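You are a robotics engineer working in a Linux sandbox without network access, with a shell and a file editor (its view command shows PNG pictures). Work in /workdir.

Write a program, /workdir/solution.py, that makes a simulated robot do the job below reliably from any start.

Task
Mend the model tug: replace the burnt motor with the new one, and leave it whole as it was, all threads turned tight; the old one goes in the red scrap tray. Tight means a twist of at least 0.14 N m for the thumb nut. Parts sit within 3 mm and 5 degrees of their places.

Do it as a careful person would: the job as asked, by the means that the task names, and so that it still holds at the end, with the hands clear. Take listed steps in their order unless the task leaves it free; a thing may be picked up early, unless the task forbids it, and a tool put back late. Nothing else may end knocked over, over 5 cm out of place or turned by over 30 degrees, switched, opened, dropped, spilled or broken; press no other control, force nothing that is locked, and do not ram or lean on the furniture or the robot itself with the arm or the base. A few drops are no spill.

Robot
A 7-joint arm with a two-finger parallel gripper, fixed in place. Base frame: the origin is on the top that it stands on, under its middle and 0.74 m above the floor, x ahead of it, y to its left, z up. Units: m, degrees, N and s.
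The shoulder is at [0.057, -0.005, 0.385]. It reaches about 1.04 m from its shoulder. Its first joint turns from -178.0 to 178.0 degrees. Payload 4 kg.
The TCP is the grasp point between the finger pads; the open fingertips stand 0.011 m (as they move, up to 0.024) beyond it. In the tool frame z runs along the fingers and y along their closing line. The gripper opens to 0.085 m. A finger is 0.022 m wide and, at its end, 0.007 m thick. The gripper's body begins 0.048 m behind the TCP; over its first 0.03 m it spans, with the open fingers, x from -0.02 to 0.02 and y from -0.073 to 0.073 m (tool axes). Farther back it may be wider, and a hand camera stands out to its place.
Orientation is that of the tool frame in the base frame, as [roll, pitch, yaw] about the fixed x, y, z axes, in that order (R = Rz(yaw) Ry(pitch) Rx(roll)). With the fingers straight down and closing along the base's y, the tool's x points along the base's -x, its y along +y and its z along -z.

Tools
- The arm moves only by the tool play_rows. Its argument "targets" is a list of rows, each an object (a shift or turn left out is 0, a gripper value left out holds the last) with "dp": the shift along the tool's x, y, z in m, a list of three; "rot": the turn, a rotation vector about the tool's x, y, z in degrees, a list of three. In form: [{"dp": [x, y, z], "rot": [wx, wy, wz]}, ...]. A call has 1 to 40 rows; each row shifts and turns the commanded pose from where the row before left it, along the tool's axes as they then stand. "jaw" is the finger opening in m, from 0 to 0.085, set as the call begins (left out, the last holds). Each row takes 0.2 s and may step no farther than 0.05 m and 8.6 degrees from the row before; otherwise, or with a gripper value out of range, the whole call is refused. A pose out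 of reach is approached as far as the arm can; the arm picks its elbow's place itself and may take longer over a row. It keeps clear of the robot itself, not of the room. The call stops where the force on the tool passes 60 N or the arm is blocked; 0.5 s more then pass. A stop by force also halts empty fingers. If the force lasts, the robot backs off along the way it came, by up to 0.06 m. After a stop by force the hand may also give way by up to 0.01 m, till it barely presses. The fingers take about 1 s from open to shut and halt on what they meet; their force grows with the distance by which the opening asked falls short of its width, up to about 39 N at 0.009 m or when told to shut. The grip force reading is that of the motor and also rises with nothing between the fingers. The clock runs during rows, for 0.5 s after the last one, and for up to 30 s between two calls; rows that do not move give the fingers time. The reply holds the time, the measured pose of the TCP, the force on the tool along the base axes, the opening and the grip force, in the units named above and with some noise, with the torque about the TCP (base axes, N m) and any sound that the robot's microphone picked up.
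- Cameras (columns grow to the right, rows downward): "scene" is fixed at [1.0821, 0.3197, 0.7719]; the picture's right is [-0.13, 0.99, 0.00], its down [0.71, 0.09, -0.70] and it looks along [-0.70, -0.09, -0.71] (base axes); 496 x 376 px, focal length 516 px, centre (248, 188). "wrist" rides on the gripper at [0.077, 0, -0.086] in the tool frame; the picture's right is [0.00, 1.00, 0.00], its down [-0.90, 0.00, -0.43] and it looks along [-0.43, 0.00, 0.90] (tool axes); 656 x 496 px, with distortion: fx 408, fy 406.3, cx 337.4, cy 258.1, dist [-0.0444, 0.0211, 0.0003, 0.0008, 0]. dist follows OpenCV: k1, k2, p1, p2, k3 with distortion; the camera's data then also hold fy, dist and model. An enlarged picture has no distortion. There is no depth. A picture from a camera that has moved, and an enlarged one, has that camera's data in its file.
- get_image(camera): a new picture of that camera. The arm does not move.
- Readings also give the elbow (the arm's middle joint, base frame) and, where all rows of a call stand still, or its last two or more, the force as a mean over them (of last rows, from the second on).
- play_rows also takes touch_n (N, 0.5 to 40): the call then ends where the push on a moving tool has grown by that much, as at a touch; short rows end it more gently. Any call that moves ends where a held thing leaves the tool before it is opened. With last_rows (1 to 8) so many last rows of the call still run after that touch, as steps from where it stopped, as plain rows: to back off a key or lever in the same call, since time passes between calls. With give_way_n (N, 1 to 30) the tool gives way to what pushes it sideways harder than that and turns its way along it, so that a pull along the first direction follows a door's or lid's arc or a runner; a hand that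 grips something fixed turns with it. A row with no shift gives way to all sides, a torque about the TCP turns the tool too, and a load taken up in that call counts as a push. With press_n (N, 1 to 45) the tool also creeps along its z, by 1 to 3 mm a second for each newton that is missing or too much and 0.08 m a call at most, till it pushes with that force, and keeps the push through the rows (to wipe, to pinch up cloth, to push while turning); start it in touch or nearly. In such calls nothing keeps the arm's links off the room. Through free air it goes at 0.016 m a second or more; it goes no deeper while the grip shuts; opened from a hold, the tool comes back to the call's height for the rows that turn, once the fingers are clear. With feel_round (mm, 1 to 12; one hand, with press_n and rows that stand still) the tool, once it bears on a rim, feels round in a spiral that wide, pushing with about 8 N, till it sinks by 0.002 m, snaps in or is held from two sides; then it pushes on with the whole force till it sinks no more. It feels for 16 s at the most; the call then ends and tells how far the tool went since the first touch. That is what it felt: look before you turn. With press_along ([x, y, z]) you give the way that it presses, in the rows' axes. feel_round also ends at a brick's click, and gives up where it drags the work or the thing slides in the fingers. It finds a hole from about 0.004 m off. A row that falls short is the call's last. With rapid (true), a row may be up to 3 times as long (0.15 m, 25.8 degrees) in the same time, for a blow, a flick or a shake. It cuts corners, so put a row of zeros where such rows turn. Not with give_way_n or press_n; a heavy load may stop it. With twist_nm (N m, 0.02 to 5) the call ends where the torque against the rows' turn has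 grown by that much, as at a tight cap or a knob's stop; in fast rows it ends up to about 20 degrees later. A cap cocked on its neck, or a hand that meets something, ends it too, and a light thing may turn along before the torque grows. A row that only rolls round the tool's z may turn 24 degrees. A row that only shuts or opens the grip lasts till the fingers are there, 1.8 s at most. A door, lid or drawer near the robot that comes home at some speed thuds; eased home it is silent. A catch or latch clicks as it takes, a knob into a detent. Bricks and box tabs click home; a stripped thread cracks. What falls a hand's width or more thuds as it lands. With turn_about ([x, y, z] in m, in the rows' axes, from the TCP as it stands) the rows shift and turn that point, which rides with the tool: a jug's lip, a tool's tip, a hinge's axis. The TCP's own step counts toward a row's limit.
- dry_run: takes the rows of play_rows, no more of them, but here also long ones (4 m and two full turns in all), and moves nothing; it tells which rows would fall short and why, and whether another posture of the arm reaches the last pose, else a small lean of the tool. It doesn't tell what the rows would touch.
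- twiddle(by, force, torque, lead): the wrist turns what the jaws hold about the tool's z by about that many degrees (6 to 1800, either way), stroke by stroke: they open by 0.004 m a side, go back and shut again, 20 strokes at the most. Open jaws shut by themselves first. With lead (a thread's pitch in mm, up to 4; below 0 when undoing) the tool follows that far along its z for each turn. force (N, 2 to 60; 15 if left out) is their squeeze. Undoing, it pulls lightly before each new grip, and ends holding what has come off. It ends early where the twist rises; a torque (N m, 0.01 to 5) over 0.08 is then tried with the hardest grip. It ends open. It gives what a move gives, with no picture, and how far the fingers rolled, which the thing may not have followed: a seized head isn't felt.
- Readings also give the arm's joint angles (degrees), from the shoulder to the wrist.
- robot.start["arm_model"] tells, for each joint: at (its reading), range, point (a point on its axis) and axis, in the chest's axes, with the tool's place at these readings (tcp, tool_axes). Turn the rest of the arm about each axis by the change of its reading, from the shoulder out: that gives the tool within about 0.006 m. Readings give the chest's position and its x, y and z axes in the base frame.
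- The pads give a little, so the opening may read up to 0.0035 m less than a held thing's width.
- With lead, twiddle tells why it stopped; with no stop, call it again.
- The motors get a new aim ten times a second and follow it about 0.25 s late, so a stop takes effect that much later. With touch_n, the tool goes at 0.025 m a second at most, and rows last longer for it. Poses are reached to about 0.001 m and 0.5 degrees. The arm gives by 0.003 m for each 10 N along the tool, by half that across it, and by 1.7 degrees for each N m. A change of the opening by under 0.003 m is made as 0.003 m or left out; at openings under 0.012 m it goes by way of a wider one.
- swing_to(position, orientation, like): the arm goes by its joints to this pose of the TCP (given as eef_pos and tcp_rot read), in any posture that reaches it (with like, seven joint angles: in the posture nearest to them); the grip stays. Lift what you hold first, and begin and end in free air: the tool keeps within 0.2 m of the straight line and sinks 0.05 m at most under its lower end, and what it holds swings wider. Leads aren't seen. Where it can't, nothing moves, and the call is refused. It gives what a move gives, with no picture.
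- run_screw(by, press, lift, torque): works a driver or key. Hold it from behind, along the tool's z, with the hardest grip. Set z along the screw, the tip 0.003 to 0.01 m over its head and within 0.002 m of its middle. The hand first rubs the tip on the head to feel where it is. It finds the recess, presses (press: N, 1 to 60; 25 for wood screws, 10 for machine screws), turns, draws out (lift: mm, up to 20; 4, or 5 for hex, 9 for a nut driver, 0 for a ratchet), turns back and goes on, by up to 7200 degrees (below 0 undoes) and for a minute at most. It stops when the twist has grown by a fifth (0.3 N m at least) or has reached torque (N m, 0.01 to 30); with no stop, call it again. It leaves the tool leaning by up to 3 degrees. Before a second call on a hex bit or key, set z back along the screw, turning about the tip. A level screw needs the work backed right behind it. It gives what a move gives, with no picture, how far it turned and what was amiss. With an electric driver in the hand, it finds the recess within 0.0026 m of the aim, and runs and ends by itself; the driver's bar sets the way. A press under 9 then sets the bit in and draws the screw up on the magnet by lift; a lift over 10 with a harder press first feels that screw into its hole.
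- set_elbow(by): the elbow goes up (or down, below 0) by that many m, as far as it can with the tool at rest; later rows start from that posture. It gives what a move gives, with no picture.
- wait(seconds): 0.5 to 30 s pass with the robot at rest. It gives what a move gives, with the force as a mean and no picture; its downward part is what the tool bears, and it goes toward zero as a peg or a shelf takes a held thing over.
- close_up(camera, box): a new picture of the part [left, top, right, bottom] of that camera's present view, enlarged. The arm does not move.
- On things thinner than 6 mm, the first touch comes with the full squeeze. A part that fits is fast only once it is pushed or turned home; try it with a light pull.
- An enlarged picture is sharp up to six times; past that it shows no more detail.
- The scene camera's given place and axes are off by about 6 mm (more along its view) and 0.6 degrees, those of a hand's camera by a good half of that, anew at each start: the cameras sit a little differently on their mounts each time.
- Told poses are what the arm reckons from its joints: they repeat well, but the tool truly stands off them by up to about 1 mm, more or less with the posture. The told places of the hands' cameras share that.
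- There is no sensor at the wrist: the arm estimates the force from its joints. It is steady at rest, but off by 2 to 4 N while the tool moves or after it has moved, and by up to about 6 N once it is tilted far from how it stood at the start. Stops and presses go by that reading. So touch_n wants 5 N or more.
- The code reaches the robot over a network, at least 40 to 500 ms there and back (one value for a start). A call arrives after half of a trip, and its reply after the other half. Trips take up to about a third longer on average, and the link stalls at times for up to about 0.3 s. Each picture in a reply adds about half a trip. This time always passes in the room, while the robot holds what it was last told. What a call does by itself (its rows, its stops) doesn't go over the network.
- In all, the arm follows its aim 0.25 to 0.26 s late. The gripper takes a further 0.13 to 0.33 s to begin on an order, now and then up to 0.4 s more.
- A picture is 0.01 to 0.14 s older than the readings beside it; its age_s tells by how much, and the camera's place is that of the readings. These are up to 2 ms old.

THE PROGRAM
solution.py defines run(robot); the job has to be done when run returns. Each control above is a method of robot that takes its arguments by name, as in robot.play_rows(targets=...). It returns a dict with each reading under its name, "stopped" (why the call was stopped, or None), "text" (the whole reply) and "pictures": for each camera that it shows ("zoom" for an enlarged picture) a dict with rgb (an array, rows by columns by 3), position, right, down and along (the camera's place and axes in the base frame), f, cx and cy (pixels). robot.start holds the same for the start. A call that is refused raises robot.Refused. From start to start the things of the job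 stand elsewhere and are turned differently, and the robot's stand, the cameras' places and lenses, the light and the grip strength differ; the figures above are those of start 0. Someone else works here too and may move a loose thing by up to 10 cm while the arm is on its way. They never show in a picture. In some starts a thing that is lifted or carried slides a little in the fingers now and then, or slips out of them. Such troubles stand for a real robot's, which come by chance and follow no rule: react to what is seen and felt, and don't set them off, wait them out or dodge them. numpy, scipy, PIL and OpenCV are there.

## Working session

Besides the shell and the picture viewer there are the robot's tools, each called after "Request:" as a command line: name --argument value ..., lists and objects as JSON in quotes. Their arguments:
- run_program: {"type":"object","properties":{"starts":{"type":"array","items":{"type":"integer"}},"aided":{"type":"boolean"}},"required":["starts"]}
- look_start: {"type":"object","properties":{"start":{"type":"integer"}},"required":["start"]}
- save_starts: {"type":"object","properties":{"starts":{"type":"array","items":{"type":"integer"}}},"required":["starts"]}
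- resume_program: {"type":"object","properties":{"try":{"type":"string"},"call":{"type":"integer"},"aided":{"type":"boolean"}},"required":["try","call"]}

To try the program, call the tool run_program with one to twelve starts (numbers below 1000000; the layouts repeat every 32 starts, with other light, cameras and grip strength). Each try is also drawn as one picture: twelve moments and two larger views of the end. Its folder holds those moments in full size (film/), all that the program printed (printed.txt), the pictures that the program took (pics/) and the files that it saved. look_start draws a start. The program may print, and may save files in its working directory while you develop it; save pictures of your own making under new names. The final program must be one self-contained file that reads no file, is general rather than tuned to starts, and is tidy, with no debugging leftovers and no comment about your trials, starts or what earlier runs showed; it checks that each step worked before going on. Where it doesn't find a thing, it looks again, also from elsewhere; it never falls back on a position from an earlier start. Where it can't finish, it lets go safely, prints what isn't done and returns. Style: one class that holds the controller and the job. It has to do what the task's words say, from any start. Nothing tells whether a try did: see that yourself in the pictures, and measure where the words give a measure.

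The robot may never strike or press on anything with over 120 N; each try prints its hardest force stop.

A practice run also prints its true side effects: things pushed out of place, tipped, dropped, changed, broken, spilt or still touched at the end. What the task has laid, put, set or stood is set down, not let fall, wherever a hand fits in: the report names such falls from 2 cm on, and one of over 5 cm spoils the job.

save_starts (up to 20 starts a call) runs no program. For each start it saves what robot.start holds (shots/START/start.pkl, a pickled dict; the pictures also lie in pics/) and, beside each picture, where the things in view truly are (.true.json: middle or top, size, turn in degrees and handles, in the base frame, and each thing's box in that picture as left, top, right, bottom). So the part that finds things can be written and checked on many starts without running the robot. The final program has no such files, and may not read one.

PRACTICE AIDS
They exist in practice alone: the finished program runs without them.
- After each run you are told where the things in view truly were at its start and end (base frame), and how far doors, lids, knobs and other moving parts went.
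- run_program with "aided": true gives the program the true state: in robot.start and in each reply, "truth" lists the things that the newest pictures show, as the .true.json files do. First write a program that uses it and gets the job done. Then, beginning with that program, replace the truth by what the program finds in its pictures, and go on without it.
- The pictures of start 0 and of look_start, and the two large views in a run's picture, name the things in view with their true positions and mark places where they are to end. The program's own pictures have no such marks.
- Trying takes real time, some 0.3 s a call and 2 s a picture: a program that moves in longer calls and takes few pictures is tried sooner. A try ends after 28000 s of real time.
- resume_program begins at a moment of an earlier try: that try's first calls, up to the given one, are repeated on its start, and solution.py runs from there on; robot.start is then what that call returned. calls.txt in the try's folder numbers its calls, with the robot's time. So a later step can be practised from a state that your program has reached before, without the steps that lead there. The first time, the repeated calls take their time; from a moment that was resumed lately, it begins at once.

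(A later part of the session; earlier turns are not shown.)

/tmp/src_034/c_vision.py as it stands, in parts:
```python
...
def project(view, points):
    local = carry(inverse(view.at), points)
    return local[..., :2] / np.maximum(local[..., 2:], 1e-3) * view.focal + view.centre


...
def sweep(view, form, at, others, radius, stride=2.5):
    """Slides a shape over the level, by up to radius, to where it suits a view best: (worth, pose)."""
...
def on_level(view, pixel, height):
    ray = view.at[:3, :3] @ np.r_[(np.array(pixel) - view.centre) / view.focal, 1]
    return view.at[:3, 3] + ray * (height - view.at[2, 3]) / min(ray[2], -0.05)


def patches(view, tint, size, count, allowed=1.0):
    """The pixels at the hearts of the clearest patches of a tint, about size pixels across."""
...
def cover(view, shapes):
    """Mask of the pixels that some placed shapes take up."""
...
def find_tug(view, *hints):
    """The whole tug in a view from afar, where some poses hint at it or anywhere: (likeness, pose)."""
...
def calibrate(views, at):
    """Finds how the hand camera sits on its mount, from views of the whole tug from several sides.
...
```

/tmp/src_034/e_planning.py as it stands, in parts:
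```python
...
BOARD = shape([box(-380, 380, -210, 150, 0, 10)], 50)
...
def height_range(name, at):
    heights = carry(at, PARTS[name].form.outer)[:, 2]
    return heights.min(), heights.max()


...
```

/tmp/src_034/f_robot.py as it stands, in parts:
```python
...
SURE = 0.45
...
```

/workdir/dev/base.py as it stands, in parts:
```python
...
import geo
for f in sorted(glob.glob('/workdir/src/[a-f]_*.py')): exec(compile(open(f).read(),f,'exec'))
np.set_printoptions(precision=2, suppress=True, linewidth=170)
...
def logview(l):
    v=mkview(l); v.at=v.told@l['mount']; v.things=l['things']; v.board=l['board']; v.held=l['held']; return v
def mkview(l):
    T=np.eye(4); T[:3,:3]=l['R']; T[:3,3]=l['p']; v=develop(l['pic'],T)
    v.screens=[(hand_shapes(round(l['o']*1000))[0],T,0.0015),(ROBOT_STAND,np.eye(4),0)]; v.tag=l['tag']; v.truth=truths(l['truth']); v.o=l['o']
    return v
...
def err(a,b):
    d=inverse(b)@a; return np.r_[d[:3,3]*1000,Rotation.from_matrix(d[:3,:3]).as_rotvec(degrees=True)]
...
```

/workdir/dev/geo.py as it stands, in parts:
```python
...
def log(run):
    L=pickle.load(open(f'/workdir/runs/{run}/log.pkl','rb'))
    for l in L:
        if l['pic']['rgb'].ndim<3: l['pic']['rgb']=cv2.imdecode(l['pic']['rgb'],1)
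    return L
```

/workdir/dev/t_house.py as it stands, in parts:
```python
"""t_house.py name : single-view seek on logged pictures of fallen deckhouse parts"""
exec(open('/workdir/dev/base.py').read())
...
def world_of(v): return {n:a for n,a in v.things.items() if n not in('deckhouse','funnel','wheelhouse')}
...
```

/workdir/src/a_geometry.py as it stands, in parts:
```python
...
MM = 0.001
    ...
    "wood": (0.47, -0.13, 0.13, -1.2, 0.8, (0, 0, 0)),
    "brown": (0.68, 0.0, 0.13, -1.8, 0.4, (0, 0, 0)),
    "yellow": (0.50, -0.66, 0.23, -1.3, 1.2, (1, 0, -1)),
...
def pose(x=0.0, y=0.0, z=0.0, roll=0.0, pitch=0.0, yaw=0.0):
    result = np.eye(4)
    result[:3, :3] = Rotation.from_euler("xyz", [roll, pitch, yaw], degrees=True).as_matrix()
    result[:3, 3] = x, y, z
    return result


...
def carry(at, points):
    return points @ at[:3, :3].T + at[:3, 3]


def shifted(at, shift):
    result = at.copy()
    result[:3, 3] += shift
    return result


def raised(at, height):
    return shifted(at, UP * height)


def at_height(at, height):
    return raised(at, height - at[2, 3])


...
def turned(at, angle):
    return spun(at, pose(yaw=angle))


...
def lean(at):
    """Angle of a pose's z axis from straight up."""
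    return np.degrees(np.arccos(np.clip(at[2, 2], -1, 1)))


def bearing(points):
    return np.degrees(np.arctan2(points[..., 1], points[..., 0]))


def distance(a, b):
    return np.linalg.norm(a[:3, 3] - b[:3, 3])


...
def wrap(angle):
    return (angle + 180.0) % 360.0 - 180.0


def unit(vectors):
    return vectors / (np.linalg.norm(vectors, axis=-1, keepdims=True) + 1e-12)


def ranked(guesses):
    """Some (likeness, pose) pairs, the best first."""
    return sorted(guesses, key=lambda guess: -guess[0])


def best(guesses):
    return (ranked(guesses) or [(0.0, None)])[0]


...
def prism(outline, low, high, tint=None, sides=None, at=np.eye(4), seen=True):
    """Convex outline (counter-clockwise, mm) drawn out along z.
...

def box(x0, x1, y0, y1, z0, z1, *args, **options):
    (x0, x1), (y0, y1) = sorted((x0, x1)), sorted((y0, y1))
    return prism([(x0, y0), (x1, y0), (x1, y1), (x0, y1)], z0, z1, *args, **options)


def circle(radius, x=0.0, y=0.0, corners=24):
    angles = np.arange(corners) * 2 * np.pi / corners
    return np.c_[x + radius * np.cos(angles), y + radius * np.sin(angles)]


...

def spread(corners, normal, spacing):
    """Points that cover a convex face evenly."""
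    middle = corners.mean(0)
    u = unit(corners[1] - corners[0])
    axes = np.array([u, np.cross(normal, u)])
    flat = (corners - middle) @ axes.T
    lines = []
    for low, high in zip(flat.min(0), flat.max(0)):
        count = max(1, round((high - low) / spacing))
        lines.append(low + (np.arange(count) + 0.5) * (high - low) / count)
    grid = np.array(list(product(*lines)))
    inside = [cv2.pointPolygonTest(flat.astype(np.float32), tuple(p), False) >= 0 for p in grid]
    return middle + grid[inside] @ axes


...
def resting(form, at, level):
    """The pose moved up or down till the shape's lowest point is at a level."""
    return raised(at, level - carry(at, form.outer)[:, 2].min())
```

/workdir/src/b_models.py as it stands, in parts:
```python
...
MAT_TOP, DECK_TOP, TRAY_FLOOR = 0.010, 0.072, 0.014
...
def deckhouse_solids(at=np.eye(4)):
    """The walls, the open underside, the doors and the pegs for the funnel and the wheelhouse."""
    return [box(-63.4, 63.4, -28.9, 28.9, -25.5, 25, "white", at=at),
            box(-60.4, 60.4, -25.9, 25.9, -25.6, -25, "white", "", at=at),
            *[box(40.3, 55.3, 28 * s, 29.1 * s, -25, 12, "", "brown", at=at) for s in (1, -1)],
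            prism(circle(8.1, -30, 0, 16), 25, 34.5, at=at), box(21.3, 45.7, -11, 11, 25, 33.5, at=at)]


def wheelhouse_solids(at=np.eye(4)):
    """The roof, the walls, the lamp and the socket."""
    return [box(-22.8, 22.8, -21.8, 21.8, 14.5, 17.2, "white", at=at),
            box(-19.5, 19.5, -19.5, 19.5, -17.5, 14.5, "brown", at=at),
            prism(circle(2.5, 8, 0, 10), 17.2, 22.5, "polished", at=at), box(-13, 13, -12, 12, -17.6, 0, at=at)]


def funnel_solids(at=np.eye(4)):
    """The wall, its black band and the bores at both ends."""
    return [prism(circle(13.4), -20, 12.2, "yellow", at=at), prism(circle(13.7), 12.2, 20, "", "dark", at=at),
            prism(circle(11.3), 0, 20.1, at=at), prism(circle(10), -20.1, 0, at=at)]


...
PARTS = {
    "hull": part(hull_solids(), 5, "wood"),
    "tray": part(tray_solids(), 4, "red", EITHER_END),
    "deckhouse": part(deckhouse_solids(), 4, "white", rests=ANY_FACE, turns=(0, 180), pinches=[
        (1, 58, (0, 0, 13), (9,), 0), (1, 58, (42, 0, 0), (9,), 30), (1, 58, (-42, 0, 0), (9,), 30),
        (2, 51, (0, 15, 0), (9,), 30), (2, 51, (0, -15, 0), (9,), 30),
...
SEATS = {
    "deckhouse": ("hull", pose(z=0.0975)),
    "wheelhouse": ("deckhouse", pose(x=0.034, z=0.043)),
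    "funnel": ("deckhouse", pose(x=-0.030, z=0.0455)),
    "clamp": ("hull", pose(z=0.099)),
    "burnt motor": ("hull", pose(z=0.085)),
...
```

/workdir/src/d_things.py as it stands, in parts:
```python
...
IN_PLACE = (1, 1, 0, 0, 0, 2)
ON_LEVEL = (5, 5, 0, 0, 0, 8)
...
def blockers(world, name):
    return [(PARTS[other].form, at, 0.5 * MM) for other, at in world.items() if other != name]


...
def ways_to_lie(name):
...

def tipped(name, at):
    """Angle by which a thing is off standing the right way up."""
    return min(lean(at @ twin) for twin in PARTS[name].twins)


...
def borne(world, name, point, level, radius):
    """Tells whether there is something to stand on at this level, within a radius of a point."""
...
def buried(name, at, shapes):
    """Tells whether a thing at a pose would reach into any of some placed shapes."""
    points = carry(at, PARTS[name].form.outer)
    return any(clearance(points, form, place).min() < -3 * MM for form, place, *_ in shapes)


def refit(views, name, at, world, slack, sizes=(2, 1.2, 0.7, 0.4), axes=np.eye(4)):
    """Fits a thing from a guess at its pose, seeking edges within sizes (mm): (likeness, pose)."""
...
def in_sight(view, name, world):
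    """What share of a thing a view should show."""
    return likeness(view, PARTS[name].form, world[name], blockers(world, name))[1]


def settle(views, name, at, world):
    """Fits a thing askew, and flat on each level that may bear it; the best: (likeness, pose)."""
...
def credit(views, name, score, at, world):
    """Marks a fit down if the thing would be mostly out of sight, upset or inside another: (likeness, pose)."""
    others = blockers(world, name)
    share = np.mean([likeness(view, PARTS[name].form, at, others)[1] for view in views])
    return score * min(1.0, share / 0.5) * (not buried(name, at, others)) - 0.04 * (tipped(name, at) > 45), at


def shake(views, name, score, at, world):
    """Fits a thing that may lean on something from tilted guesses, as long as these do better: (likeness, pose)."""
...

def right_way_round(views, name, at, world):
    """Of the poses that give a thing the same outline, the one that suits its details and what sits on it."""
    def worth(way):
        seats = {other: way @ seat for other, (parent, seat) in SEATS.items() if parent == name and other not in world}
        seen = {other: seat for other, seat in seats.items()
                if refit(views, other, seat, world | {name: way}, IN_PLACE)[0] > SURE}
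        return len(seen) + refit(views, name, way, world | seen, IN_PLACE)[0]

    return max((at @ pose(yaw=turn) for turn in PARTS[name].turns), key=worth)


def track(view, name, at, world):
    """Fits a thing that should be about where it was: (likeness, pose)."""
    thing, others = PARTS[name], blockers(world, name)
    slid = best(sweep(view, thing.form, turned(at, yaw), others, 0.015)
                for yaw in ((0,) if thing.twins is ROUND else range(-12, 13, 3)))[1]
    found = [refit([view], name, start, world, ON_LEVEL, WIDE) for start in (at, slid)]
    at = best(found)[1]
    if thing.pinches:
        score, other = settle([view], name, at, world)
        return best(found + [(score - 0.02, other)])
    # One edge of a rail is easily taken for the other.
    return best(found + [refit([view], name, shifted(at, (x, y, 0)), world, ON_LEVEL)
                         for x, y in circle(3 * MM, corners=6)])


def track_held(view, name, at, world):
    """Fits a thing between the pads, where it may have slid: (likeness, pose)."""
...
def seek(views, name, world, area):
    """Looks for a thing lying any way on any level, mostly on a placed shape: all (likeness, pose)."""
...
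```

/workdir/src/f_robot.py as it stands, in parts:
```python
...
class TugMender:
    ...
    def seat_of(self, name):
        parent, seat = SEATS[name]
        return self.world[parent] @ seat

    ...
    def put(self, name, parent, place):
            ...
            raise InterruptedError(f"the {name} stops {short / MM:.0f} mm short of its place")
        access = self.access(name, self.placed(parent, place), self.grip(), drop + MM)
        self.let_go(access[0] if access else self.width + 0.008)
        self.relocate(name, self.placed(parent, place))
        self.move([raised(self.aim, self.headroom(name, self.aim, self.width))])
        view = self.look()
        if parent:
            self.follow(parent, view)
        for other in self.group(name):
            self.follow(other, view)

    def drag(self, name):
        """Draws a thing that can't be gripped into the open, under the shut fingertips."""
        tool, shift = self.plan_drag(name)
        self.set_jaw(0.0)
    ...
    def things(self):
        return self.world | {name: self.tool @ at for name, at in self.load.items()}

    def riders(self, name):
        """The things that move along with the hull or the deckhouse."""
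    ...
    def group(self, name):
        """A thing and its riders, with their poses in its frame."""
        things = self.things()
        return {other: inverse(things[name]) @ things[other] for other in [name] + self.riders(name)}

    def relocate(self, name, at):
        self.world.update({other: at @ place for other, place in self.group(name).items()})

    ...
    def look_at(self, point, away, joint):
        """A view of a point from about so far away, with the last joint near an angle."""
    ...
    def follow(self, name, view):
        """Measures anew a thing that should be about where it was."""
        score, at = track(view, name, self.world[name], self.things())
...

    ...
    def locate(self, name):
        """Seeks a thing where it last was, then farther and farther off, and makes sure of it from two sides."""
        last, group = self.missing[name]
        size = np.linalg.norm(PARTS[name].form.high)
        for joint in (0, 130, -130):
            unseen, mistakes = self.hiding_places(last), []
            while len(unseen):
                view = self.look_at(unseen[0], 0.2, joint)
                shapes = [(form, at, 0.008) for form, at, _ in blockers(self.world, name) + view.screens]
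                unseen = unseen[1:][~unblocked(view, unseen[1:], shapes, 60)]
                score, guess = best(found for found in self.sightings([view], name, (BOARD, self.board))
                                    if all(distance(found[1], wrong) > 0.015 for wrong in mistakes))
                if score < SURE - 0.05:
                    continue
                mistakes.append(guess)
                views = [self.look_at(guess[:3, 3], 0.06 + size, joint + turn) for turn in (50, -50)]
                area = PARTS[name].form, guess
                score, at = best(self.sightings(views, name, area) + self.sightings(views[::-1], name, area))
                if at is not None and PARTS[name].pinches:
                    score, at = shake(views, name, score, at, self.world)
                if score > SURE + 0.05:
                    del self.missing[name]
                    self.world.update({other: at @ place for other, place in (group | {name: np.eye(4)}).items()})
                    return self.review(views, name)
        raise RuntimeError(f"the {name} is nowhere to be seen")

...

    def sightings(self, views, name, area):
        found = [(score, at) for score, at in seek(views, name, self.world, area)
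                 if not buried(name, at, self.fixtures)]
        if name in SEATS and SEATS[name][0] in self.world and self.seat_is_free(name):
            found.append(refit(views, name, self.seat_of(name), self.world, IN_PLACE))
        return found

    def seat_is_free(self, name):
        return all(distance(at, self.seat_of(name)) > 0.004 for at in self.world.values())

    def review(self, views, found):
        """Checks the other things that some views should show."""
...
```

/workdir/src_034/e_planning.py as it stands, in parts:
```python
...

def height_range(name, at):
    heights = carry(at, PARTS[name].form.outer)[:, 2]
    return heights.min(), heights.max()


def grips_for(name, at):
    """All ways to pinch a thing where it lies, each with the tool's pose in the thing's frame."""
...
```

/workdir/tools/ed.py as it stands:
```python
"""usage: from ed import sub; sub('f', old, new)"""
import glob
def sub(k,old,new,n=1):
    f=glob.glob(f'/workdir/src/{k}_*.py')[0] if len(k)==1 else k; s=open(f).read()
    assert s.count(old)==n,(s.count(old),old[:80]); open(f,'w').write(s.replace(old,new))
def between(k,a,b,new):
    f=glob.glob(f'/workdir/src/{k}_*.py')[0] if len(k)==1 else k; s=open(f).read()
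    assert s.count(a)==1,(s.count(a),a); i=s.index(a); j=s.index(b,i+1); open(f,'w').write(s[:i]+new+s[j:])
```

```bash
sleep 120; cat /tmp/o1 /tmp/o2 | sort; top -bn1 | head -12
```

```text
30138:13 0.62 (6 6 0|l0 y0) > 0.62 (6 6 0|l0 y0) ghost 0.36 39s
30138:14 0.62 (-1 0 0|l0 y0) > 0.62 (-1 0 0|l0 y0) ghost 0.24 58s
30138:16 0.56 (4 5 0|l0 y180) > 0.56 (4 5 0|l0 y180) ghost 0.22 38s
30138:17 -0.04 (88 10 38|l90 y7) > -0.04 (88 10 38|l90 y7) ghost -0.04 38s
30138:18 0.19 (-97 152 -58|l90 y-180) > 0.19 (-97 152 -58|l90 y-180) ghost 0.19 75s
34155:13 0.84 (0 0 0|l0 y1) > 0.84 (0 0 0|l0 y1) ghost 0.38 38s
34155:14 0.69 (-0 0 0|l0 y0) > 0.69 (-0 0 0|l0 y0) ghost 0.35 43s
34155:16 0.46 (0 3 9|l180 y0) > 0.68 (2 -1 -1|l176 y0) ghost 0.30 44s
350:13 0.80 (-0 -1 0|l0 y-179) > 0.80 (-0 -1 0|l0 y1) ghost 0.30 41s
350:14 0.46 (4 2 0|l0 y0) > 0.46 (4 2 0|l0 y0) ghost 0.31 48s
350:15 0.05 (33 -130 3|l85 y14) > 0.05 (33 -130 3|l85 y-166) ghost 0.05 25s
351:13 0.74 (0 0 0|l0 y179) > 0.74 (0 0 0|l0 y-1) ghost 0.23 35s
351:14 0.00 (-241 -109 37|l86 y115) > 0.00 (-241 -109 37|l86 y115) ghost 0.00 43s
352:13 0.93 (-0 -1 0|l0 y1) > 0.93 (-0 -1 0|l0 y1) ghost 0.67 29s
352:14 0.81 (0 -1 0|l0 y1) > 0.81 (0 -1 0|l0 y1) ghost 0.31 54s
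352:15 0.90 (0 -1 0|l0 y1) > 0.90 (0 -1 0|l0 y1) ghost 0.25 31s
354:13 0.47 (-1 -5 5|l90 y0) > 0.47 (-1 -5 5|l90 y0) ghost 0.30 37s
354:14 0.39 (32 -5 39|l90 y-132) > 0.39 (32 -5 39|l90 y-132) ghost 0.39 23s
354:15 0.65 (0 -4 5|l90 y-0) > 0.65 (0 -4 5|l90 y-0) ghost 0.43 23s
355:13 0.21 (-406 -82 -38|l90 y142) > 0.21 (-406 -82 -38|l90 y142) ghost 0.21 47s
355:14 0.44 (36 5 -11|l0 y-0) > 0.44 (36 5 -11|l0 y-0) ghost 0.18 65s
355:15 -0.00 (163 353 -72|l90 y164) > -0.00 (163 353 -72|l90 y164) ghost -0.00 53s
357:13 0.80 (0 1 0|l0 y180) > 0.80 (0 1 0|l0 y-0) ghost 0.34 43s
357:14 0.30 (143 -29 4|l90 y15) > 0.40 (137 -11 23|l75 y11) ghost 0.30 52s
357:15 0.29 (54 -118 4|l90 y15) > 0.29 (54 -118 4|l90 y15) ghost 0.29 31s
357:22 0.70 (0 1 0|l0 y180) > 0.70 (0 1 0|l0 y-0) ghost 0.35 31s
360:8 0.57 (2 -4 8|l180 y-179) > 0.64 (0 -3 9|l166 y-180) ghost 0.26 23s
3611:8 0.72 (-1 -5 5|l90 y-0) > 0.72 (-1 -5 5|l90 y-0) ghost 0.29 19s
361:8 0.57 (29 1 39|l90 y98) > 0.57 (29 1 39|l90 y98) ghost 0.43 18s
362:8 0.65 (-4 2 39|l90 y106) > 0.65 (-4 2 39|l90 y106) ghost 0.27 16s
364:8 0.36 (-1 2 9|l180 y-172) > 0.61 (-4 -1 5|l173 y-180) ghost 0.31 19s
365:8 0.46 (1 2 8|l180 y-179) > 0.58 (4 -3 20|l172 y-180) ghost 0.30 20s
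367:8 0.50 (22 4 37|l90 y-89) > 0.50 (22 4 37|l90 y-89) ghost 0.47 18s
369:8 0.72 (5 0 5|l90 y-0) > 0.72 (5 0 5|l90 y-0) ghost 0.50 18s
top - 09:46:20 up 15:24,  0 users,  load average: 1.56, 2.61, 2.28
Tasks: 80 total, 1 running, 78 sleep, 0 d-sleep, 0 stopped, 1 zombie
%Cpu(s):  0.0 us,  2.4 sy,  0.0 ni, 95.2 id,  0.0 wa,  0.0 hi,  0.0 si,  2.4 st 
MiB Mem :   3984.7 total,   3519.9 free,    371.9 used,    330.7 buff/cache     
MiB Swap:      0.0 total,      0.0 free,      0.0 used.   3612.8 avail Mem 

  PID USER      PR  NI    VIRT    RES    SHR S  %CPU  %MEM     TIME+ COMMAND
    1 root      10 -10   66120  14308  10192 S   0.0   0.4   2:49.65 process_a+
    2 root      20   0       0      0      0 S   0.0   0.0   0:00.01 kthreadd
    3 root      20   0       0      0      0 S   0.0   0.0   0:00.00 pool_work+
    4 root       0 -20       0      0      0 I   0.0   0.0   0:00.00 kworker/R+
    5 root       0 -20       0      0      0 I   0.0   0.0   0:00.00 kworker/R+
```

```bash
cd /workdir && cat > /tmp/c8.py <<'E'
import sys; A=sys.argv[1:]; sys.argv=sys.argv[:1]
exec(open('/workdir/dev/t_house.py').read())
name='deckhouse'; thing=PARTS[name]
for key in A:
    r,i,l=next(d for d in D if '%s%s:%d'%(d[0][1:3],d[0][9:],d[1])==key)
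    view=v=logview(l); world=W=world_of(v); T=v.truth[name]; others=blockers(W,name); form=thing.form
    rl=lambda at:'(%.0f %.0f %.0f|l%.0f y%.0f)'%(*(at[:3,3]-T[:3,3])*1000,lean(at),wrap(bearing(at[:3,0])-bearing(T[:3,0])))
    span = np.sort(thing.form.high - thing.form.low)
    size = span[1] * view.focal[0] / view.at[2, 3]
    clear = ~cover(view, view.screens)
    likely, taken = cover(view, [(BOARD,v.board, 0)]), cover(view, others)
    pixels = [pixel for cue in thing.cues for allowed in (likely & ~taken, likely & taken, ~likely) for pixel in patches(view, cue, size, 3, (clear & allowed).astype(np.float32))]
    print(key,project(v,T[:3,3]),pixels)
    G=[]
    for pixel, level in product(pixels, (MAT_TOP, DECK_TOP, 0.1)):
        if np.linalg.norm(project(v,T[:3,3])-pixel)>130: continue
        b=borne(world, name, on_level(view, pixel, level + span[0] / 2), level, span[1] / 2); print('  ',pixel,level,b)
        if b:
            for way in ways_to_lie(name):
                lying = resting(thing.form, way, level)
                start = shifted(lying, on_level(view, pixel, level + span[0] / 2) * (1, 1, 0))
                worth, at = sweep(view, thing.form, start, others, 0.5 * span[2] + 0.006, max(2.0, size / 20))
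                G.append((worth,at))
    for w,a in ranked(G)[:14]:
        b=buried(name,a,others); s,f=settle([v],name,refit([v], name, a, world, ON_LEVEL, (4, 3, 2))[1],W); s2,f2=shake([v],name,max(s,0.21),f,W)
        print('   %.2f'%w,rl(a),b,'%.2f'%s,rl(f),'%.2f'%s2,rl(f2))
E
python /tmp/c8.py 355:13 > /tmp/o1 & python /tmp/c8.py 355:15 > /tmp/o2; wait; cat /tmp/o1 /tmp/o2
```

```text
355:13 [341.11 190.94] [(408, 251), (364, 22), (430, 111), (362, 271), (342, 104), (368, 188), (491, 495), (203, 430), (156, 282)]
   (408, 251) 0.01 True
   (408, 251) 0.072 True
   (408, 251) 0.1 False
   (430, 111) 0.01 True
   (430, 111) 0.072 True
   (430, 111) 0.1 False
   (362, 271) 0.01 True
   (362, 271) 0.072 True
   (362, 271) 0.1 True
   (342, 104) 0.01 False
   (342, 104) 0.072 True
   (342, 104) 0.1 True
   (368, 188) 0.01 False
   (368, 188) 0.072 True
   (368, 188) 0.1 True
   1.33 (-30 -19 -72|l90 y1) True 0.84 (-29 -18 -68|l90 y-0) 0.84 (-29 -18 -68|l90 y-0)
   1.21 (1 -7 -5|l180 y1) True 0.63 (1 -8 -2|l180 y-0) 0.63 (1 -8 -2|l180 y-0)
   1.20 (-38 -18 -76|l0 y1) True 0.61 (-35 -16 -72|l0 y-0) 0.61 (-35 -16 -72|l0 y-0)
   1.17 (-29 -15 -76|l0 y-179) True 0.58 (-31 -15 -72|l0 y180) 0.58 (-31 -15 -72|l0 y180)
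   1.17 (-35 -16 -67|l180 y-179) True 0.59 (-32 -15 -67|l179 y180) 0.59 (-32 -15 -67|l179 y180)
   1.16 (1 -7 -5|l180 y-179) True 0.61 (1 -8 -2|l180 y180) 0.61 (1 -8 -2|l180 y180)
   1.15 (24 -0 -10|l90 y1) True 0.47 (24 -2 -0|l90 y-0) 0.47 (24 -2 -0|l90 y-0)
   1.15 (19 -2 -10|l90 y1) True 0.42 (20 -0 -0|l98 y-0) 0.42 (20 -0 -0|l98 y-0)
   1.14 (-75 8 -72|l90 y91) True 0.37 (-70 11 -68|l90 y89) 0.37 (-70 11 -68|l90 y89)
   1.14 (26 7 24|l90 y-89) True 0.28 (25 5 27|l90 y176) 0.28 (25 5 27|l90 y176)
   1.11 (28 5 24|l90 y-89) True 0.36 (28 6 24|l90 y153) 0.36 (28 6 24|l90 y153)
   1.11 (26 7 24|l90 y91) True 0.31 (25 9 21|l90 y55) 0.31 (25 9 21|l90 y55)
   1.11 (-38 -16 -67|l180 y1) True 0.56 (-34 -16 -67|l177 y-0) 0.56 (-34 -16 -67|l177 y-0)
   1.11 (-74 7 -67|l180 y91) True 0.28 (-72 5 -63|l180 y89) 0.28 (-72 5 -63|l180 y89)
355:15 [333.92 220.7 ] [(347, 60), (236, 72), (460, 201), (421, 272), (234, 221), (308, 244), (655, 0), (123, 299), (0, 385)]
   (460, 201) 0.01 True
   (460, 201) 0.072 True
   (460, 201) 0.1 False
   (421, 272) 0.01 True
   (421, 272) 0.072 True
   (421, 272) 0.1 True
   (234, 221) 0.01 True
   (234, 221) 0.072 True
   (234, 221) 0.1 True
   (308, 244) 0.01 False
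   (308, 244) 0.072 True
   (308, 244) 0.1 True
   1.22 (-1 43 -72|l90 y166) True 0.00 (-0 41 -68|l90 y166) 0.21 (-0 41 -68|l90 y166)
   1.20 (2 34 -72|l90 y-179) True 0.00 (3 38 -68|l90 y177) 0.21 (3 38 -68|l90 y177)
   1.20 (5 33 -67|l180 y1) True 0.46 (2 35 -63|l180 y-6) 0.46 (2 35 -63|l180 y-6)
   1.20 (5 33 -67|l180 y-179) True 0.46 (3 35 -63|l180 y174) 0.46 (3 35 -63|l180 y174)
   1.18 (-1 43 -72|l90 y166) True 0.00 (-0 41 -68|l90 y166) 0.21 (-0 41 -68|l90 y166)
   1.16 (-5 -1 -5|l180 y1) True 0.43 (-9 1 -9|l180 y-0) 0.62 (-1 4 -0|l149 y-0)
   1.15 (-5 -1 -5|l180 y-179) True 0.41 (-8 0 -8|l179 y-180) 0.51 (1 -0 4|l159 y180)
   1.14 (2 34 -72|l90 y-179) True 0.00 (2 33 -68|l90 y178) 0.21 (2 33 -68|l90 y178)
   1.12 (-29 3 -72|l90 y1) True 0.35 (-31 2 -72|l85 y-1) 0.35 (-31 2 -72|l85 y-1)
   1.12 (2 39 -67|l180 y-14) True 0.48 (4 38 -63|l180 y-15) 0.48 (4 38 -63|l180 y-15)
   1.12 (2 39 -67|l180 y166) True 0.49 (4 38 -63|l180 y165) 0.49 (4 38 -63|l180 y165)
   1.11 (2 43 -76|l0 y166) True 0.00 (3 41 -72|l0 y166) 0.21 (3 41 -72|l0 y166)
   1.08 (-30 7 -67|l180 y1) True 0.32 (-37 5 -67|l175 y-0) 0.32 (-37 5 -67|l175 y-0)
   1.07 (5 34 -76|l0 y-179) True 0.00 (4 32 -72|l0 y179) 0.21 (4 32 -72|l0 y179)
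```

```bash
cd /workdir && grep -h DROP runs/035*/detail.txt; cat > /tmp/c9.py <<'E'
import sys,re; A=sys.argv[1:]; sys.argv=sys.argv[:1]
exec(open('/workdir/dev/t_house.py').read())
name='deckhouse'
def fallen(views, name, last, world):
    form, others = PARTS[name].form, blockers(world, name)
    while height_range(name, last)[0] > MAT_TOP and not buried(name, last, others):
        last = raised(last, -2 * MM)
    at = sweep(views[0], form, last, others, 0.04)[1]
    s,a=settle(views, name, at, world); print('    ',rl(last),rl(at),'%.2f'%s,rl(a))
    return shake(views, name, *credit(views,name,s,a,world), world)
for run in A:
    l=next(d[2] for d in D if d[0]==run and d[1]==13); v=logview(l); W=world_of(v); T=v.truth[name]
    rl=lambda at:'(%.0f %.0f %.0f|l%.0f y%.0f)'%(*(at[:3,3]-T[:3,3])*1000,lean(at),wrap(bearing(at[:3,0])-bearing(T[:3,0])))
    x=[float(k) for k in re.findall(r'-?[\d.]+',[z for z in open(f'runs/{run}/detail.txt') if 'DROP' in z][0].split('(')[1])]
    last=v.board@pose(*np.multiply(x[:3],MM),*x[3:]); t=time.time()
    s,a=fallen([v],name,last,W); print(run,'%.2f'%s,rl(a),'%.0fs'%(time.time()-t))
E
python /tmp/c9.py 035_start0 035_start1 035_start2 035_start4 035_start5 035_start7
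```

```text
 122.0 DROP deckhouse (0.3 -117.5 160.3|0.1 0.2 -15.0)
 131.7 DROP deckhouse (-2.1 -121.9 156.6|-0.1 -0.1 -15.1)
 133.6 DROP deckhouse (-0.6 -97.0 157.4|0.3 -0.0 -12.3)
 139.2 DROP deckhouse (-1.1 -44.1 156.5|0.0 0.1 -5.8)
 123.3 DROP deckhouse (0.8 -15.1 155.0|0.3 -0.2 -2.5)
 120.0 DROP deckhouse (-0.1 -112.4 157.7|0.0 -0.0 -14.9)
     (-1 -1 -1|l0 y-1) (0 -2 -1|l0 y-1) 0.76 (-0 -1 0|l0 y1)
035_start0 0.76 (-0 -1 0|l0 y1) 1s
     (-1 -0 -1|l0 y-0) (-0 1 -1|l0 y-0) 0.72 (0 0 0|l0 y-1)
035_start1 0.72 (0 0 0|l0 y-1) 1s
     (-5 -4 -0|l0 y-10) (-4 1 -0|l0 y-10) 0.51 (-4 -1 0|l0 y-7)
035_start2 0.87 (0 -1 0|l0 y1) 2s
     (-26 134 104|l0 y-19) (-3 159 104|l0 y-19) 0.11 (-3 159 107|l2 y-20)
035_start4 0.00 (-3 159 107|l2 y-20) 0s
     (-0 2 28|l0 y-17) (9 1 28|l0 y-17) 0.37 (5 2 17|l0 y-15)
035_start5 0.00 (5 2 17|l0 y-15) 0s
     (-0 1 -2|l0 y0) (0 2 -2|l0 y0) 0.76 (0 1 0|l0 y-0)
035_start7 0.76 (0 1 0|l0 y-0) 1s
```

```bash
cd /workdir && sed -i 's/return shake(views, name, \*credit(views,name,s,a,world), world)/return credit(views,name,*shake(views, name, s,a, world),world)/' /tmp/c9.py && python /tmp/c9.py 035_start5 035_start2 && cat >> /tmp/c9.py <<'E'
V=[logview(d[2]) for d in D if d[0]==A[-1] and d[1] in(14,15)]
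s,a=settle(V,name,a,W); print('%.2f'%s,rl(a)); s,a=shake(V,name,s,a,W); a=right_way_round(V,name,a,W); print('%.2f'%s,rl(a))
E
python /tmp/c9.py 035_start5
```

```text
     (-0 2 28|l0 y-17) (9 1 28|l0 y-17) 0.37 (5 2 17|l0 y-15)
035_start5 0.00 (5 2 17|l0 y-15) 1s
     (-5 -4 -0|l0 y-10) (-4 1 -0|l0 y-10) 0.51 (-4 -1 0|l0 y-7)
035_start2 0.87 (0 -1 0|l0 y1) 2s
     (-0 2 28|l0 y-17) (9 1 28|l0 y-17) 0.37 (5 2 17|l0 y-15)
035_start5 0.00 (5 2 17|l0 y-15) 1s
0.31 (1 2 9|l0 y-15)
0.31 (1 2 9|l0 y-15)
```

```bash
cd /workdir && sed -i 's/at = sweep(views\[0\], form, last, others, 0.04)\[1\]/at = best(sweep(views[0], form, turned(last, yaw), others, 0.04) for yaw in range(-24, 25, 6))[1]/' /tmp/c9.py && python /tmp/c9.py 035_start0 035_start2 035_start7 035_start5
```

```text
     (-1 -1 -1|l0 y-1) (0 -2 -1|l0 y-1) 0.76 (-0 -1 0|l0 y1)
035_start0 0.76 (-0 -1 0|l0 y1) 1s
     (-5 -4 -0|l0 y-10) (-0 -1 -0|l0 y2) 0.93 (-0 -1 0|l0 y1)
035_start2 0.93 (-0 -1 0|l0 y1) 1s
     (-0 1 -2|l0 y0) (0 2 -2|l0 y0) 0.76 (0 1 0|l0 y-0)
035_start7 0.76 (0 1 0|l0 y-0) 1s
     (-0 2 28|l0 y-17) (1 -4 28|l0 y1) 0.53 (1 -2 30|l5 y-0)
035_start5 0.63 (-2 3 -0|l30 y-0) 2s
0.69 (-1 4 -0|l31 y-0)
0.69 (-1 4 -0|l31 y-0)
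```

```bash
cd /workdir && PYTHONPATH=tools python - <<'E'
from ed import *
sub('d','def right_way_round','''def fallen(views, name, last, world):
    """Fits a thing that has come down on whatever lies under a pose: (likeness, pose)."""
    thing, others = PARTS[name], blockers(world, name)
    while thing.pinches and height_range(name, last)[0] > MAT_TOP and not buried(name, last, others):
        last = raised(last, -2 * MM)
    at = best(sweep(views[0], thing.form, turned(last, yaw), others, 0.04) for yaw in range(-24, 25, 6))[1]
    return credit(views, name, *shake(views, name, *settle(views, name, at, world), world), world)


def right_way_round''')
sub('e','''def height_range(name, at):
    heights = carry(at, PARTS[name].form.outer)[:, 2]
    return heights.min(), heights.max()


''','')
sub('d','def tipped(name, at):','''def height_range(name, at):
    heights = carry(at, PARTS[name].form.outer)[:, 2]
    return heights.min(), heights.max()


def tipped(name, at):''')
between('f','                score, guess = best(found for found in self.sightings([view]','        raise RuntimeError(f"the {name} is nowhere','''                score, guess = best(found for found in self.sightings([view], name, (BOARD, self.board), last)
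                                    if all(distance(found[1], wrong) > 0.015 for wrong in mistakes))
                if score < SURE - 0.05:
                    continue
                mistakes.append(guess)
                views = [self.look_at(guess[:3, 3], 0.06 + size, joint + turn) for turn in (50, -50)]
                area = PARTS[name].form, guess
                found = self.sightings(views, name, area, guess) + self.sightings(views[::-1], name, area)
                score, at = shake(views, name, *best(found), self.world)
                if score > SURE + 0.05:
                    at = right_way_round(views, name, at, self.world)
                    del self.missing[name]
                    self.world.update({other: at @ place for other, place in (group | {name: np.eye(4)}).items()})
                    return self.review(views, name)
''')
between('f','    def sightings(self','    def seat_is_free','''    def sightings(self, views, name, area, near=None):
        """Where a thing may be in some views: anywhere, fallen from a pose, or on its seat."""
        found = seek(views, name, self.world, area)
        if near is not None and PARTS[name].pinches:
            found.append(fallen(views, name, near, self.world))
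        found = [(score, at) for score, at in found if not buried(name, at, self.fixtures)]
        if name in SEATS and SEATS[name][0] in self.world and self.seat_is_free(name):
            found.append(refit(views, name, self.seat_of(name), self.world, IN_PLACE))
        return found

''')
sub('d','while thing.pinches and height_range','while height_range')
sub('d','''    thing, others = PARTS[name], blockers(world, name)
    while height_range''','''    form, others = PARTS[name].form, blockers(world, name)
    while height_range''')
sub('d','at = best(sweep(views[0], thing.form, turned(last','at = best(sweep(views[0], form, turned(last')
sub('f','''        for other in self.group(name):
            self.follow(other, view)

''','''        for other in self.group(name):
            self.follow(other, view)
        if not (parent or self.riders(name)):
            self.relocate(name, right_way_round([view], name, self.world[name], self.world))

''')
E
grep -n "def review" -A14 src/f_robot.py; ls dev; sed -n 1,40p dev/t_seek.py
```

```text
659:    def review(self, views, found):
660-        """Checks the other things that some views should show."""
661-        for name in list(self.world):
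662-            if name in self.world and name != found:
663-                view = max(views, key=lambda view: in_sight(view, name, self.world))
664-                if in_sight(view, name, self.world) > 0.5:
665-                    score, at = track(view, name, self.world[name], self.world)
666-                    if score < SURE - 0.05:
667-                        self.lose(name)
668-                    elif distance(at, self.world[name]) > 2 * MM:
669-                        self.relocate(name, at)
670-
671-    # ------------------------------------------------------------ moving
672-
673-    def note(self, reply):
base.py
bundle.py
check.py
crop.py
debug.py
dim.pkl
geo.py
lib.py
mkset.py
mock.py
models.py
mounts.pkl
sc_drop.py
sc_house.py
sc_toss.py
t_drops.py
t_house.py
t_nut.py
t_nut2.py
t_nut3.py
t_nut4.py
t_seek.py
t_track.py
t_tug.py
views.pkl
views500.pkl
"""t_seek.py name part nparts count: seek on logged views; true and false scores -> /tmp/rows_*"""
exec(open('/workdir/dev/base.py').read())
import inspect
src=open('src/c_vision.py').read(); i=src.index('def likeness('); j=src.index('def search_maps')
body=src[i:j].replace('def likeness','def parts').replace('return 0.0, 0.0','return 0,0,0'); body=body[:body.rindex('    return ')]+'    return outline,colour,share\n'; exec(body)
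name,k,n=sys.argv[1],int(sys.argv[2]),int(sys.argv[3]); N=int(sys.argv[4])
V=pickle.load(open('dev/views500.pkl','rb')); T=[];F=[]; pos=neg=0; t0=time.time(); cnt=0; rows=[]
for e in V[k::n]:
    W=dict(e['W']); 
    if name not in W: continue
    tr=W[name]; v=None; seen=name in e['seen'] or 'nut' in name and 'nut' in e['seen']
    vis=seen and height_range(name,tr)[0]<0.074 and tipped(name,tr)<4
    if e['l']['o']<0.06 and e['l']['p'][2]<0.16: continue
    if seen and not vis: continue
    if (pos if vis else neg)>=N: continue
    v=setview(e)
    if vis and likeness(v,PARTS[name].form,tr,blockers(W,name))[1]<0.5: continue
    pos+=vis; neg+=not vis
    for o in [name]+(['wheelhouse','funnel'] if name=='deckhouse' else []): W.pop(o)
    f=[g for g in seek([v],name,W,(BOARD,e['H'])) if not buried(name,g[1],[(TABLE,e['H'])])]; cnt+=1
    good=[g for g in f if mismatch(name,g[1],tr)[0]<0.005 and mismatch(name,g[1],tr)[1]<10]
    bad=[g for g in f if distance(g[1],tr)>0.035]
    P=lambda g:np.array(parts(v,PARTS[name].form,g[1],blockers(W,name)))
    if vis:
        T.append(best(good)[0])
        if good: rows.append((1,*P(best(good))))
        if T[-1]<0.5 or best(f)[0]>T[-1]: print('weak',e['run'],e['i'],'%.2f'%T[-1],'best %.2f'%best(f)[0],None if not f else err(best(f)[1],tr).round())
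    F.append(best(bad)[0]); rows+=[(0,*P(g)) for g in bad]
    if F[-1]>0.45: print('false',e['run'],e['i'],'%.2f'%F[-1],err(best(bad)[1],e['H'])[:3].round(),P(best(bad)))
print(name,'true',len(T),np.percentile(T,[0,10,50]),'false',len(F),np.percentile(F,[50,90,100]),'%.1fs'%((time.time()-t0)/cnt))
rows=np.array(rows); np.save(f'/tmp/rows_{name}_{k}.npy',rows); print('true parts',np.percentile(rows[rows[:,0]==1,1:],[0,10,50],axis=0).T.tolist().__repr__() if 0 else np.percentile(rows[rows[:,0]==1,1:],[0,10,50],axis=0).T.ravel())
```

```bash
cd /workdir && cat dev/t_tug.py; cat > /tmp/r1.py <<'E'
"""regression of find_tug, calibrate and house tracking on logged runs; argv: srcdir runs..."""
import sys,glob; A=sys.argv[1:]; sys.argv=sys.argv[:1]
exec(open('/workdir/dev/base.py').read().replace('/workdir/src/','/workdir/%s/'%A[0]))
for run in A[1:]:
    L=geo.log(run); H=L[8]['board']; out=[]
    v0=mkview(L[0]); v0.screens=[]; s,t=find_tug(v0); out.append('scene %.2f'%s)
    k=1 if 'dist' in L[1]['pic'] else None
    V=[mkview(L[i]) for i in range(1,5)]; s,c=find_tug(V[0],t); m,e,mis=calibrate(V,c)
    T=at_height(V[0].truth['deckhouse'],0)
    out.append('wrist %.2f misfit %.2f err %s'%(s,mis,err(e,T)[[0,1,5]].round(1)))
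    S={}
    for l in L[8:]:
        v=logview(l)
        for n in ('deckhouse','wheelhouse','funnel'):
            if n in v.things and n in v.truth and v.held is None and in_sight(v,n,v.things)>0.6 and distance(v.things[n],v.truth[n])<0.004 and len(S.get(n,[]))<5:
                s,a=track(v,n,v.things[n],v.things); S.setdefault(n,[]).append((s,1000*distance(a,v.truth[n])))
        if v.held=='deckhouse':
            s,a=track_held(v,'deckhouse',v.things['deckhouse'],v.things); S.setdefault('held',[]).append((s,1000*distance(a,v.things['deckhouse'])))
    print(run,*out,*['%s %.2f/%.1f'%(n[:5],min(x[0] for x in S[n]),max(x[1] for x in S[n])) for n in S],flush=True)
E
R="034_start131 034_start167 034_start177 034_start200 034_start206 034_start211 034_start222 026_start36 026_start58 030_start146"
python /tmp/r1.py src_034 $R > /tmp/o1 2>&1 & python /tmp/r1.py src $R > /tmp/o2 2>&1; wait; cat /tmp/o1; echo; cat /tmp/o2
```

```text
exec(open('/workdir/dev/base.py').read())
form=whole_tug(8,box(-200,200,-110,110,0,10,'mat',seen=False)); o=[]
for s in range(32):
    st=geo.start(s); tr=[]
    for f in glob.glob(f'/workdir/shots/{s}/**/*.true.json',recursive=True): tr+=json.load(open(f))['things']
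    H=at_height(truths({t['name']:t for t in tr})['deckhouse'],0)
    for cam in ('scene','wrist'):
        v=develop(st['pictures'][cam],None); t=time.time(); sc,at=find_tug(v,form)
        o.append('%d%s %.2f %s %.0fs'%(s,cam[0],sc,err(at,H)[[0,1,5]].round().astype(int) if at is not None else '',time.time()-t))
print(' | '.join(o))
034_start131 scene 0.74 wrist 0.76 misfit 0.24 err [-0.1  0.5  0.3] held 0.80/0.6 wheel 0.77/0.3 funne 0.77/1.0 deckh 0.57/1.0
034_start167 scene 0.75 wrist 0.80 misfit 0.16 err [-0.6  0.5  0.1] funne 0.84/1.2 wheel 0.68/1.7 held 0.76/0.5 deckh 0.55/0.7
034_start177 scene 0.75 wrist 0.78 misfit 0.20 err [ 0.3 -0.2  0.2] deckh 0.60/1.7 wheel 0.59/3.1 held 0.79/0.8 funne 0.84/1.1
034_start200 scene 0.74 wrist 0.78 misfit 0.26 err [-0.  -1.1  0.4] funne 0.82/1.2 wheel 0.67/0.7 held 0.79/0.5 deckh 0.60/1.1
034_start206 scene 0.73 wrist 0.80 misfit 0.26 err [-0.2 -0.3  0.7] funne 0.78/1.4 wheel 0.64/0.9 held 0.77/1.2 deckh 0.59/2.3
034_start211 scene 0.73 wrist 0.80 misfit 0.19 err [-0.3 -0.4 -0.2] funne 0.85/0.7 wheel 0.69/0.6 held 0.80/1.0 deckh 0.87/1.0
034_start222 scene 0.72 wrist 0.76 misfit 0.31 err [-0.4 -0.2 -0.5] funne 0.85/1.0 held 0.75/0.7 wheel 0.61/1.0 deckh 0.57/1.1
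026_start36 scene 0.74 wrist 0.80 misfit 0.17 err [-0.8 -0.5  0.4] funne 0.86/0.7 held 0.78/0.5 wheel 0.67/0.8 deckh 0.59/0.8
026_start58 scene 0.74 wrist 0.79 misfit 0.22 err [-0.  -0.4 -0.4] funne 0.84/1.0 wheel 0.67/0.3 held 0.85/0.8
030_start146 scene 0.71 wrist 0.80 misfit 0.19 err [-0.1 -0.7 -0.1] funne 0.87/0.7 held 0.88/0.8 deckh 0.58/1.4

034_start131 scene 0.73 wrist 0.74 misfit 0.24 err [-0.1  0.5  0.3] held 0.65/0.6
034_start167 scene 0.73 wrist 0.78 misfit 0.15 err [-0.6  0.5  0.1] held 0.57/0.5
034_start177 scene 0.75 wrist 0.76 misfit 0.20 err [ 0.3 -0.2  0.2] held 0.60/0.8
034_start200 scene 0.73 wrist 0.77 misfit 0.26 err [-0.  -1.1  0.4] held 0.64/0.5
034_start206 scene 0.71 wrist 0.79 misfit 0.26 err [-0.2 -0.3  0.7] held 0.61/1.2
034_start211 scene 0.73 wrist 0.78 misfit 0.19 err [-0.3 -0.4 -0.2] held 0.48/1.6
034_start222 scene 0.72 wrist 0.74 misfit 0.31 err [-0.4 -0.2 -0.5] held 0.54/0.7
026_start36 scene 0.73 wrist 0.78 misfit 0.17 err [-0.8 -0.5  0.4] held 0.59/0.5
026_start58 scene 0.74 wrist 0.77 misfit 0.22 err [-0.  -0.4 -0.4] held 0.46/0.8
030_start146 scene 0.71 wrist 0.78 misfit 0.19 err [-0.1 -0.7 -0.1] held 0.53/0.8
```

```bash
cd /workdir && PYTHONPATH=tools python - <<'E'
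from ed import *
sub('a','''def box(x0, x1, y0, y1, z0, z1, *args, **options):
    (x0, x1), (y0, y1) = sorted((x0, x1)), sorted((y0, y1))
    return prism([(x0, y0), (x1, y0), (x1, y1), (x0, y1)], z0, z1, *args, **options)
''','''def rectangle(x0, x1, y0, y1):
    (x0, x1), (y0, y1) = sorted((x0, x1)), sorted((y0, y1))
    return [(x0, y0), (x1, y0), (x1, y1), (x0, y1)]


def box(x0, x1, y0, y1, *args, **options):
    return prism(rectangle(x0, x1, y0, y1), *args, **options)
''')
sub('a','def spread(corners','''def mark(outline, height, at, tint=None):
    """A patch or a hollow on a face at this height; its rim is seen like a low ridge, from one side only."""
    solid = prism(outline, height - 0.5, height + 0.1, tint, "", at=at)
    solid.edges = [(a, b, *[(None, unit(top[1] + slope * wall[1]), None) for slope in (0.3, -0.3)])
                   for a, b, wall, top in solid.edges[1::3]]
    return solid


def spread(corners''')
sub('b','''            box(-60.4, 60.4, -25.9, 25.9, -25.6, -25, "white", "", at=at),
            *[box(40.3, 55.3, 28 * s, 29.1 * s, -25, 12, "", "brown", at=at) for s in (1, -1)],
''','''            mark(rectangle(-60.4, 60.4, -25.9, 25.9), 25.5, at @ pose(roll=180), "white"),
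            *[mark(rectangle(40.3, 55.3, -25 * s, 12 * s), 28.9, at @ pose(roll=90 * s), "brown") for s in (1, -1)],
''')
sub('b','''"polished", at=at), box(-13, 13, -12, 12, -17.6, 0, at=at)]''','''"polished", at=at),
            mark(rectangle(-13, 13, -12, 12), 17.5, at @ pose(roll=180))]''')
sub('b','prism(circle(10), -20.1, 0, at=at)]','mark(circle(10), 20, at @ pose(roll=180))]')
E
R="034_start131 034_start167 034_start177 034_start200 034_start206 034_start211 034_start222 026_start36 026_start58 030_start146"
python /tmp/r1.py src $R > /tmp/o2 2>&1 & python dev/t_house.py funnel; wait; cat /tmp/o2
```

```text
350:13 0.00/0.43 | 350:14 0.00/0.53 | 350:15 0.00/0.42 | 351:13 0.00/0.47 | 351:14 0.00/0.52 | 357:13 0.00/0.39 | 357:14 0.00/0.52 | 357:15 0.00/0.43 | 357:22 0.00/0.47 | 352:14 0.00/0.28 | 354:14 0.00/0.20 | 355:13 0.53/0.34 l180 | 355:14 0.50/0.33 l180 | 355:15 0.59/0.34 l180 | 34155:13 0.64/0.23 l90 | 34155:14 0.57/0.26 l90 | 34155:16 0.65/0.19 l90 | 34155:17 0.60/0.12 l90 | 34155:18 0.66/0.08 l90 | 30138:13 0.53/0.35 l90 | 30138:14 0.00/0.14 | 30138:16 0.59/0.30 l90 | 30138:17 0.49/0.21 l90 | 30138:18 0.62/0.35 l90 | 360:7 0.73/0.38 l90 | 360:8 0.00/0.38 | 361:7 0.56/0.34 l90 | 361:8 0.55/0.37 l90 | 362:8 0.50/0.36 l90 | 364:7 0.00/0.34 | 364:8 0.00/0.31 | 365:7 0.00/0.38 | 365:8 0.00/0.39 | 367:7 0.76/0.34 l90 | 367:8 0.19/0.38 l90 | 369:8 0.67/0.32 l90 | 3611:7 0.69/0.32 l90 | 3611:8 0.63/0.36 l90
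034_start131 scene 0.73 wrist 0.74 misfit 0.24 err [-0.1  0.5  0.3] wheel 0.56/0.9 held 0.80/0.6 funne 0.77/1.0
034_start167 scene 0.73 wrist 0.78 misfit 0.15 err [-0.6  0.5  0.1] funne 0.83/1.2 wheel 0.55/2.0 held 0.76/0.5
034_start177 scene 0.75 wrist 0.76 misfit 0.20 err [ 0.3 -0.2  0.2] wheel 0.50/2.8 held 0.79/0.8 funne 0.84/1.1
034_start200 scene 0.73 wrist 0.77 misfit 0.26 err [-0.  -1.1  0.4] funne 0.83/1.2 wheel 0.59/0.6 held 0.79/0.5 deckh 0.37/0.9
034_start206 scene 0.71 wrist 0.79 misfit 0.26 err [-0.2 -0.3  0.7] funne 0.82/1.4 wheel 0.55/1.0 held 0.77/1.2
034_start211 scene 0.73 wrist 0.78 misfit 0.19 err [-0.3 -0.4 -0.2] wheel 0.56/1.0 funne 0.84/0.6 held 0.78/1.0
034_start222 scene 0.72 wrist 0.74 misfit 0.31 err [-0.4 -0.2 -0.5] funne 0.84/1.0 wheel 0.53/1.0 held 0.75/0.7
026_start36 scene 0.73 wrist 0.78 misfit 0.17 err [-0.8 -0.5  0.4] funne 0.84/0.7 wheel 0.58/0.9 held 0.78/0.5
026_start58 scene 0.74 wrist 0.77 misfit 0.22 err [-0.  -0.4 -0.4] funne 0.83/1.0 wheel 0.59/0.3 held 0.84/0.8
030_start146 scene 0.71 wrist 0.78 misfit 0.19 err [-0.1 -0.7 -0.1] funne 0.85/0.7 wheel 0.57/1.0 held 0.88/0.8
```

```bash
cd /workdir && PYTHONPATH=tools python - <<'E'
from ed import *
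sub('b','''28.9, at @ pose(roll=90 * s), "brown") for s''','''28.9, at @ pose(roll=90 * s)) for s''')
sub('a','"brown": (0.68, 0.0, 0.13,','"brown": (0.64, -0.02, 0.16,')
E
cat > dev/t_replay.py <<'E'
"""t_replay.py srcdir names runs... : repeats the logged track calls; least and median score, old and new"""
import sys,glob,re; A=sys.argv[1:]; sys.argv=sys.argv[:1]
exec(open('/workdir/dev/base.py').read().replace('/workdir/src/','/workdir/%s/'%A[0]))
S={}
for run in A[2:]:
    L=geo.log(run)
    for line in open(f'/workdir/runs/{run}/detail.txt'):
        m=re.match(r'\s*[\d.]+ (track|track_held) #(\d+) ([a-z ]+) \((.*?)\)\s+-> \[([\d.]+) \((.*?)\)',line)
        if not m or m[3] not in A[1].split(',') or float(m[5])<0.45: continue
        v=logview(L[int(m[2])]); P=lambda t:(lambda x:v.board@pose(*np.multiply(x[:3],MM),*x[3:]))([float(k) for k in t.replace('|',' ').split()])
        if m[3] not in v.things: continue
        s,a=globals()[m[1]](v,m[3],P(m[4]),v.things); S.setdefault(m[1]+' '+m[3],[]).append((float(m[5]),s,1000*distance(a,P(m[6]))))
        if s<0.55: print(run,m[2],m[3],m[5],'%.2f'%s)
for k,a in S.items(): a=np.array(a); print(k,len(a),'old',np.percentile(a[:,0],[0,50]),'new',np.percentile(a[:,1],[0,50]),'moved',np.percentile(a[:,2],[50,100]))
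E
python dev/t_replay.py src deckhouse,wheelhouse,funnel $(ls runs | grep -E "^(034|030)") > /tmp/o1 2>&1 & python dev/t_replay.py src deckhouse,wheelhouse,funnel $(ls runs | grep -E "^(026|027)") > /tmp/o2 2>&1; wait; cat /tmp/o1 /tmp/o2
```

```text
030_start155 62 deckhouse 0.4984 0.53
034_start155 12 deckhouse 0.6507 0.46
034_start177 94 wheelhouse 0.5864 0.54
track deckhouse 91 old [0.5  0.94] new [0.46 0.94] moved [0.04 3.35]
track_held deckhouse 37 old [0.75 0.83] new [0.76 0.83] moved [0.05 0.35]
track wheelhouse 28 old [0.59 0.79] new [0.54 0.71] moved [0.06 2.18]
track funnel 36 old [0.51 0.85] new [0.57 0.84] moved [0.04 0.08]
track_held funnel 6 old [0.56 0.63] new [0.64 0.66] moved [0.03 0.11]
track_held wheelhouse 2 old [0.7  0.71] new [0.64 0.65] moved [0.02 0.03]
026_start41 16 wheelhouse 0.5233 0.51
027_start3 17 deckhouse 0.4863 0.52
track deckhouse 82 old [0.49 0.92] new [0.52 0.93] moved [0.05 3.37]
track_held deckhouse 33 old [0.74 0.87] new [0.74 0.85] moved [0.05 0.32]
track wheelhouse 28 old [0.52 0.79] new [0.51 0.72] moved [0.05 3.81]
track funnel 29 old [0.76 0.86] new [0.76 0.85] moved [0.04 0.07]
track_held wheelhouse 2 old [0.59 0.61] new [0.56 0.58] moved [0.1  0.18]
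```

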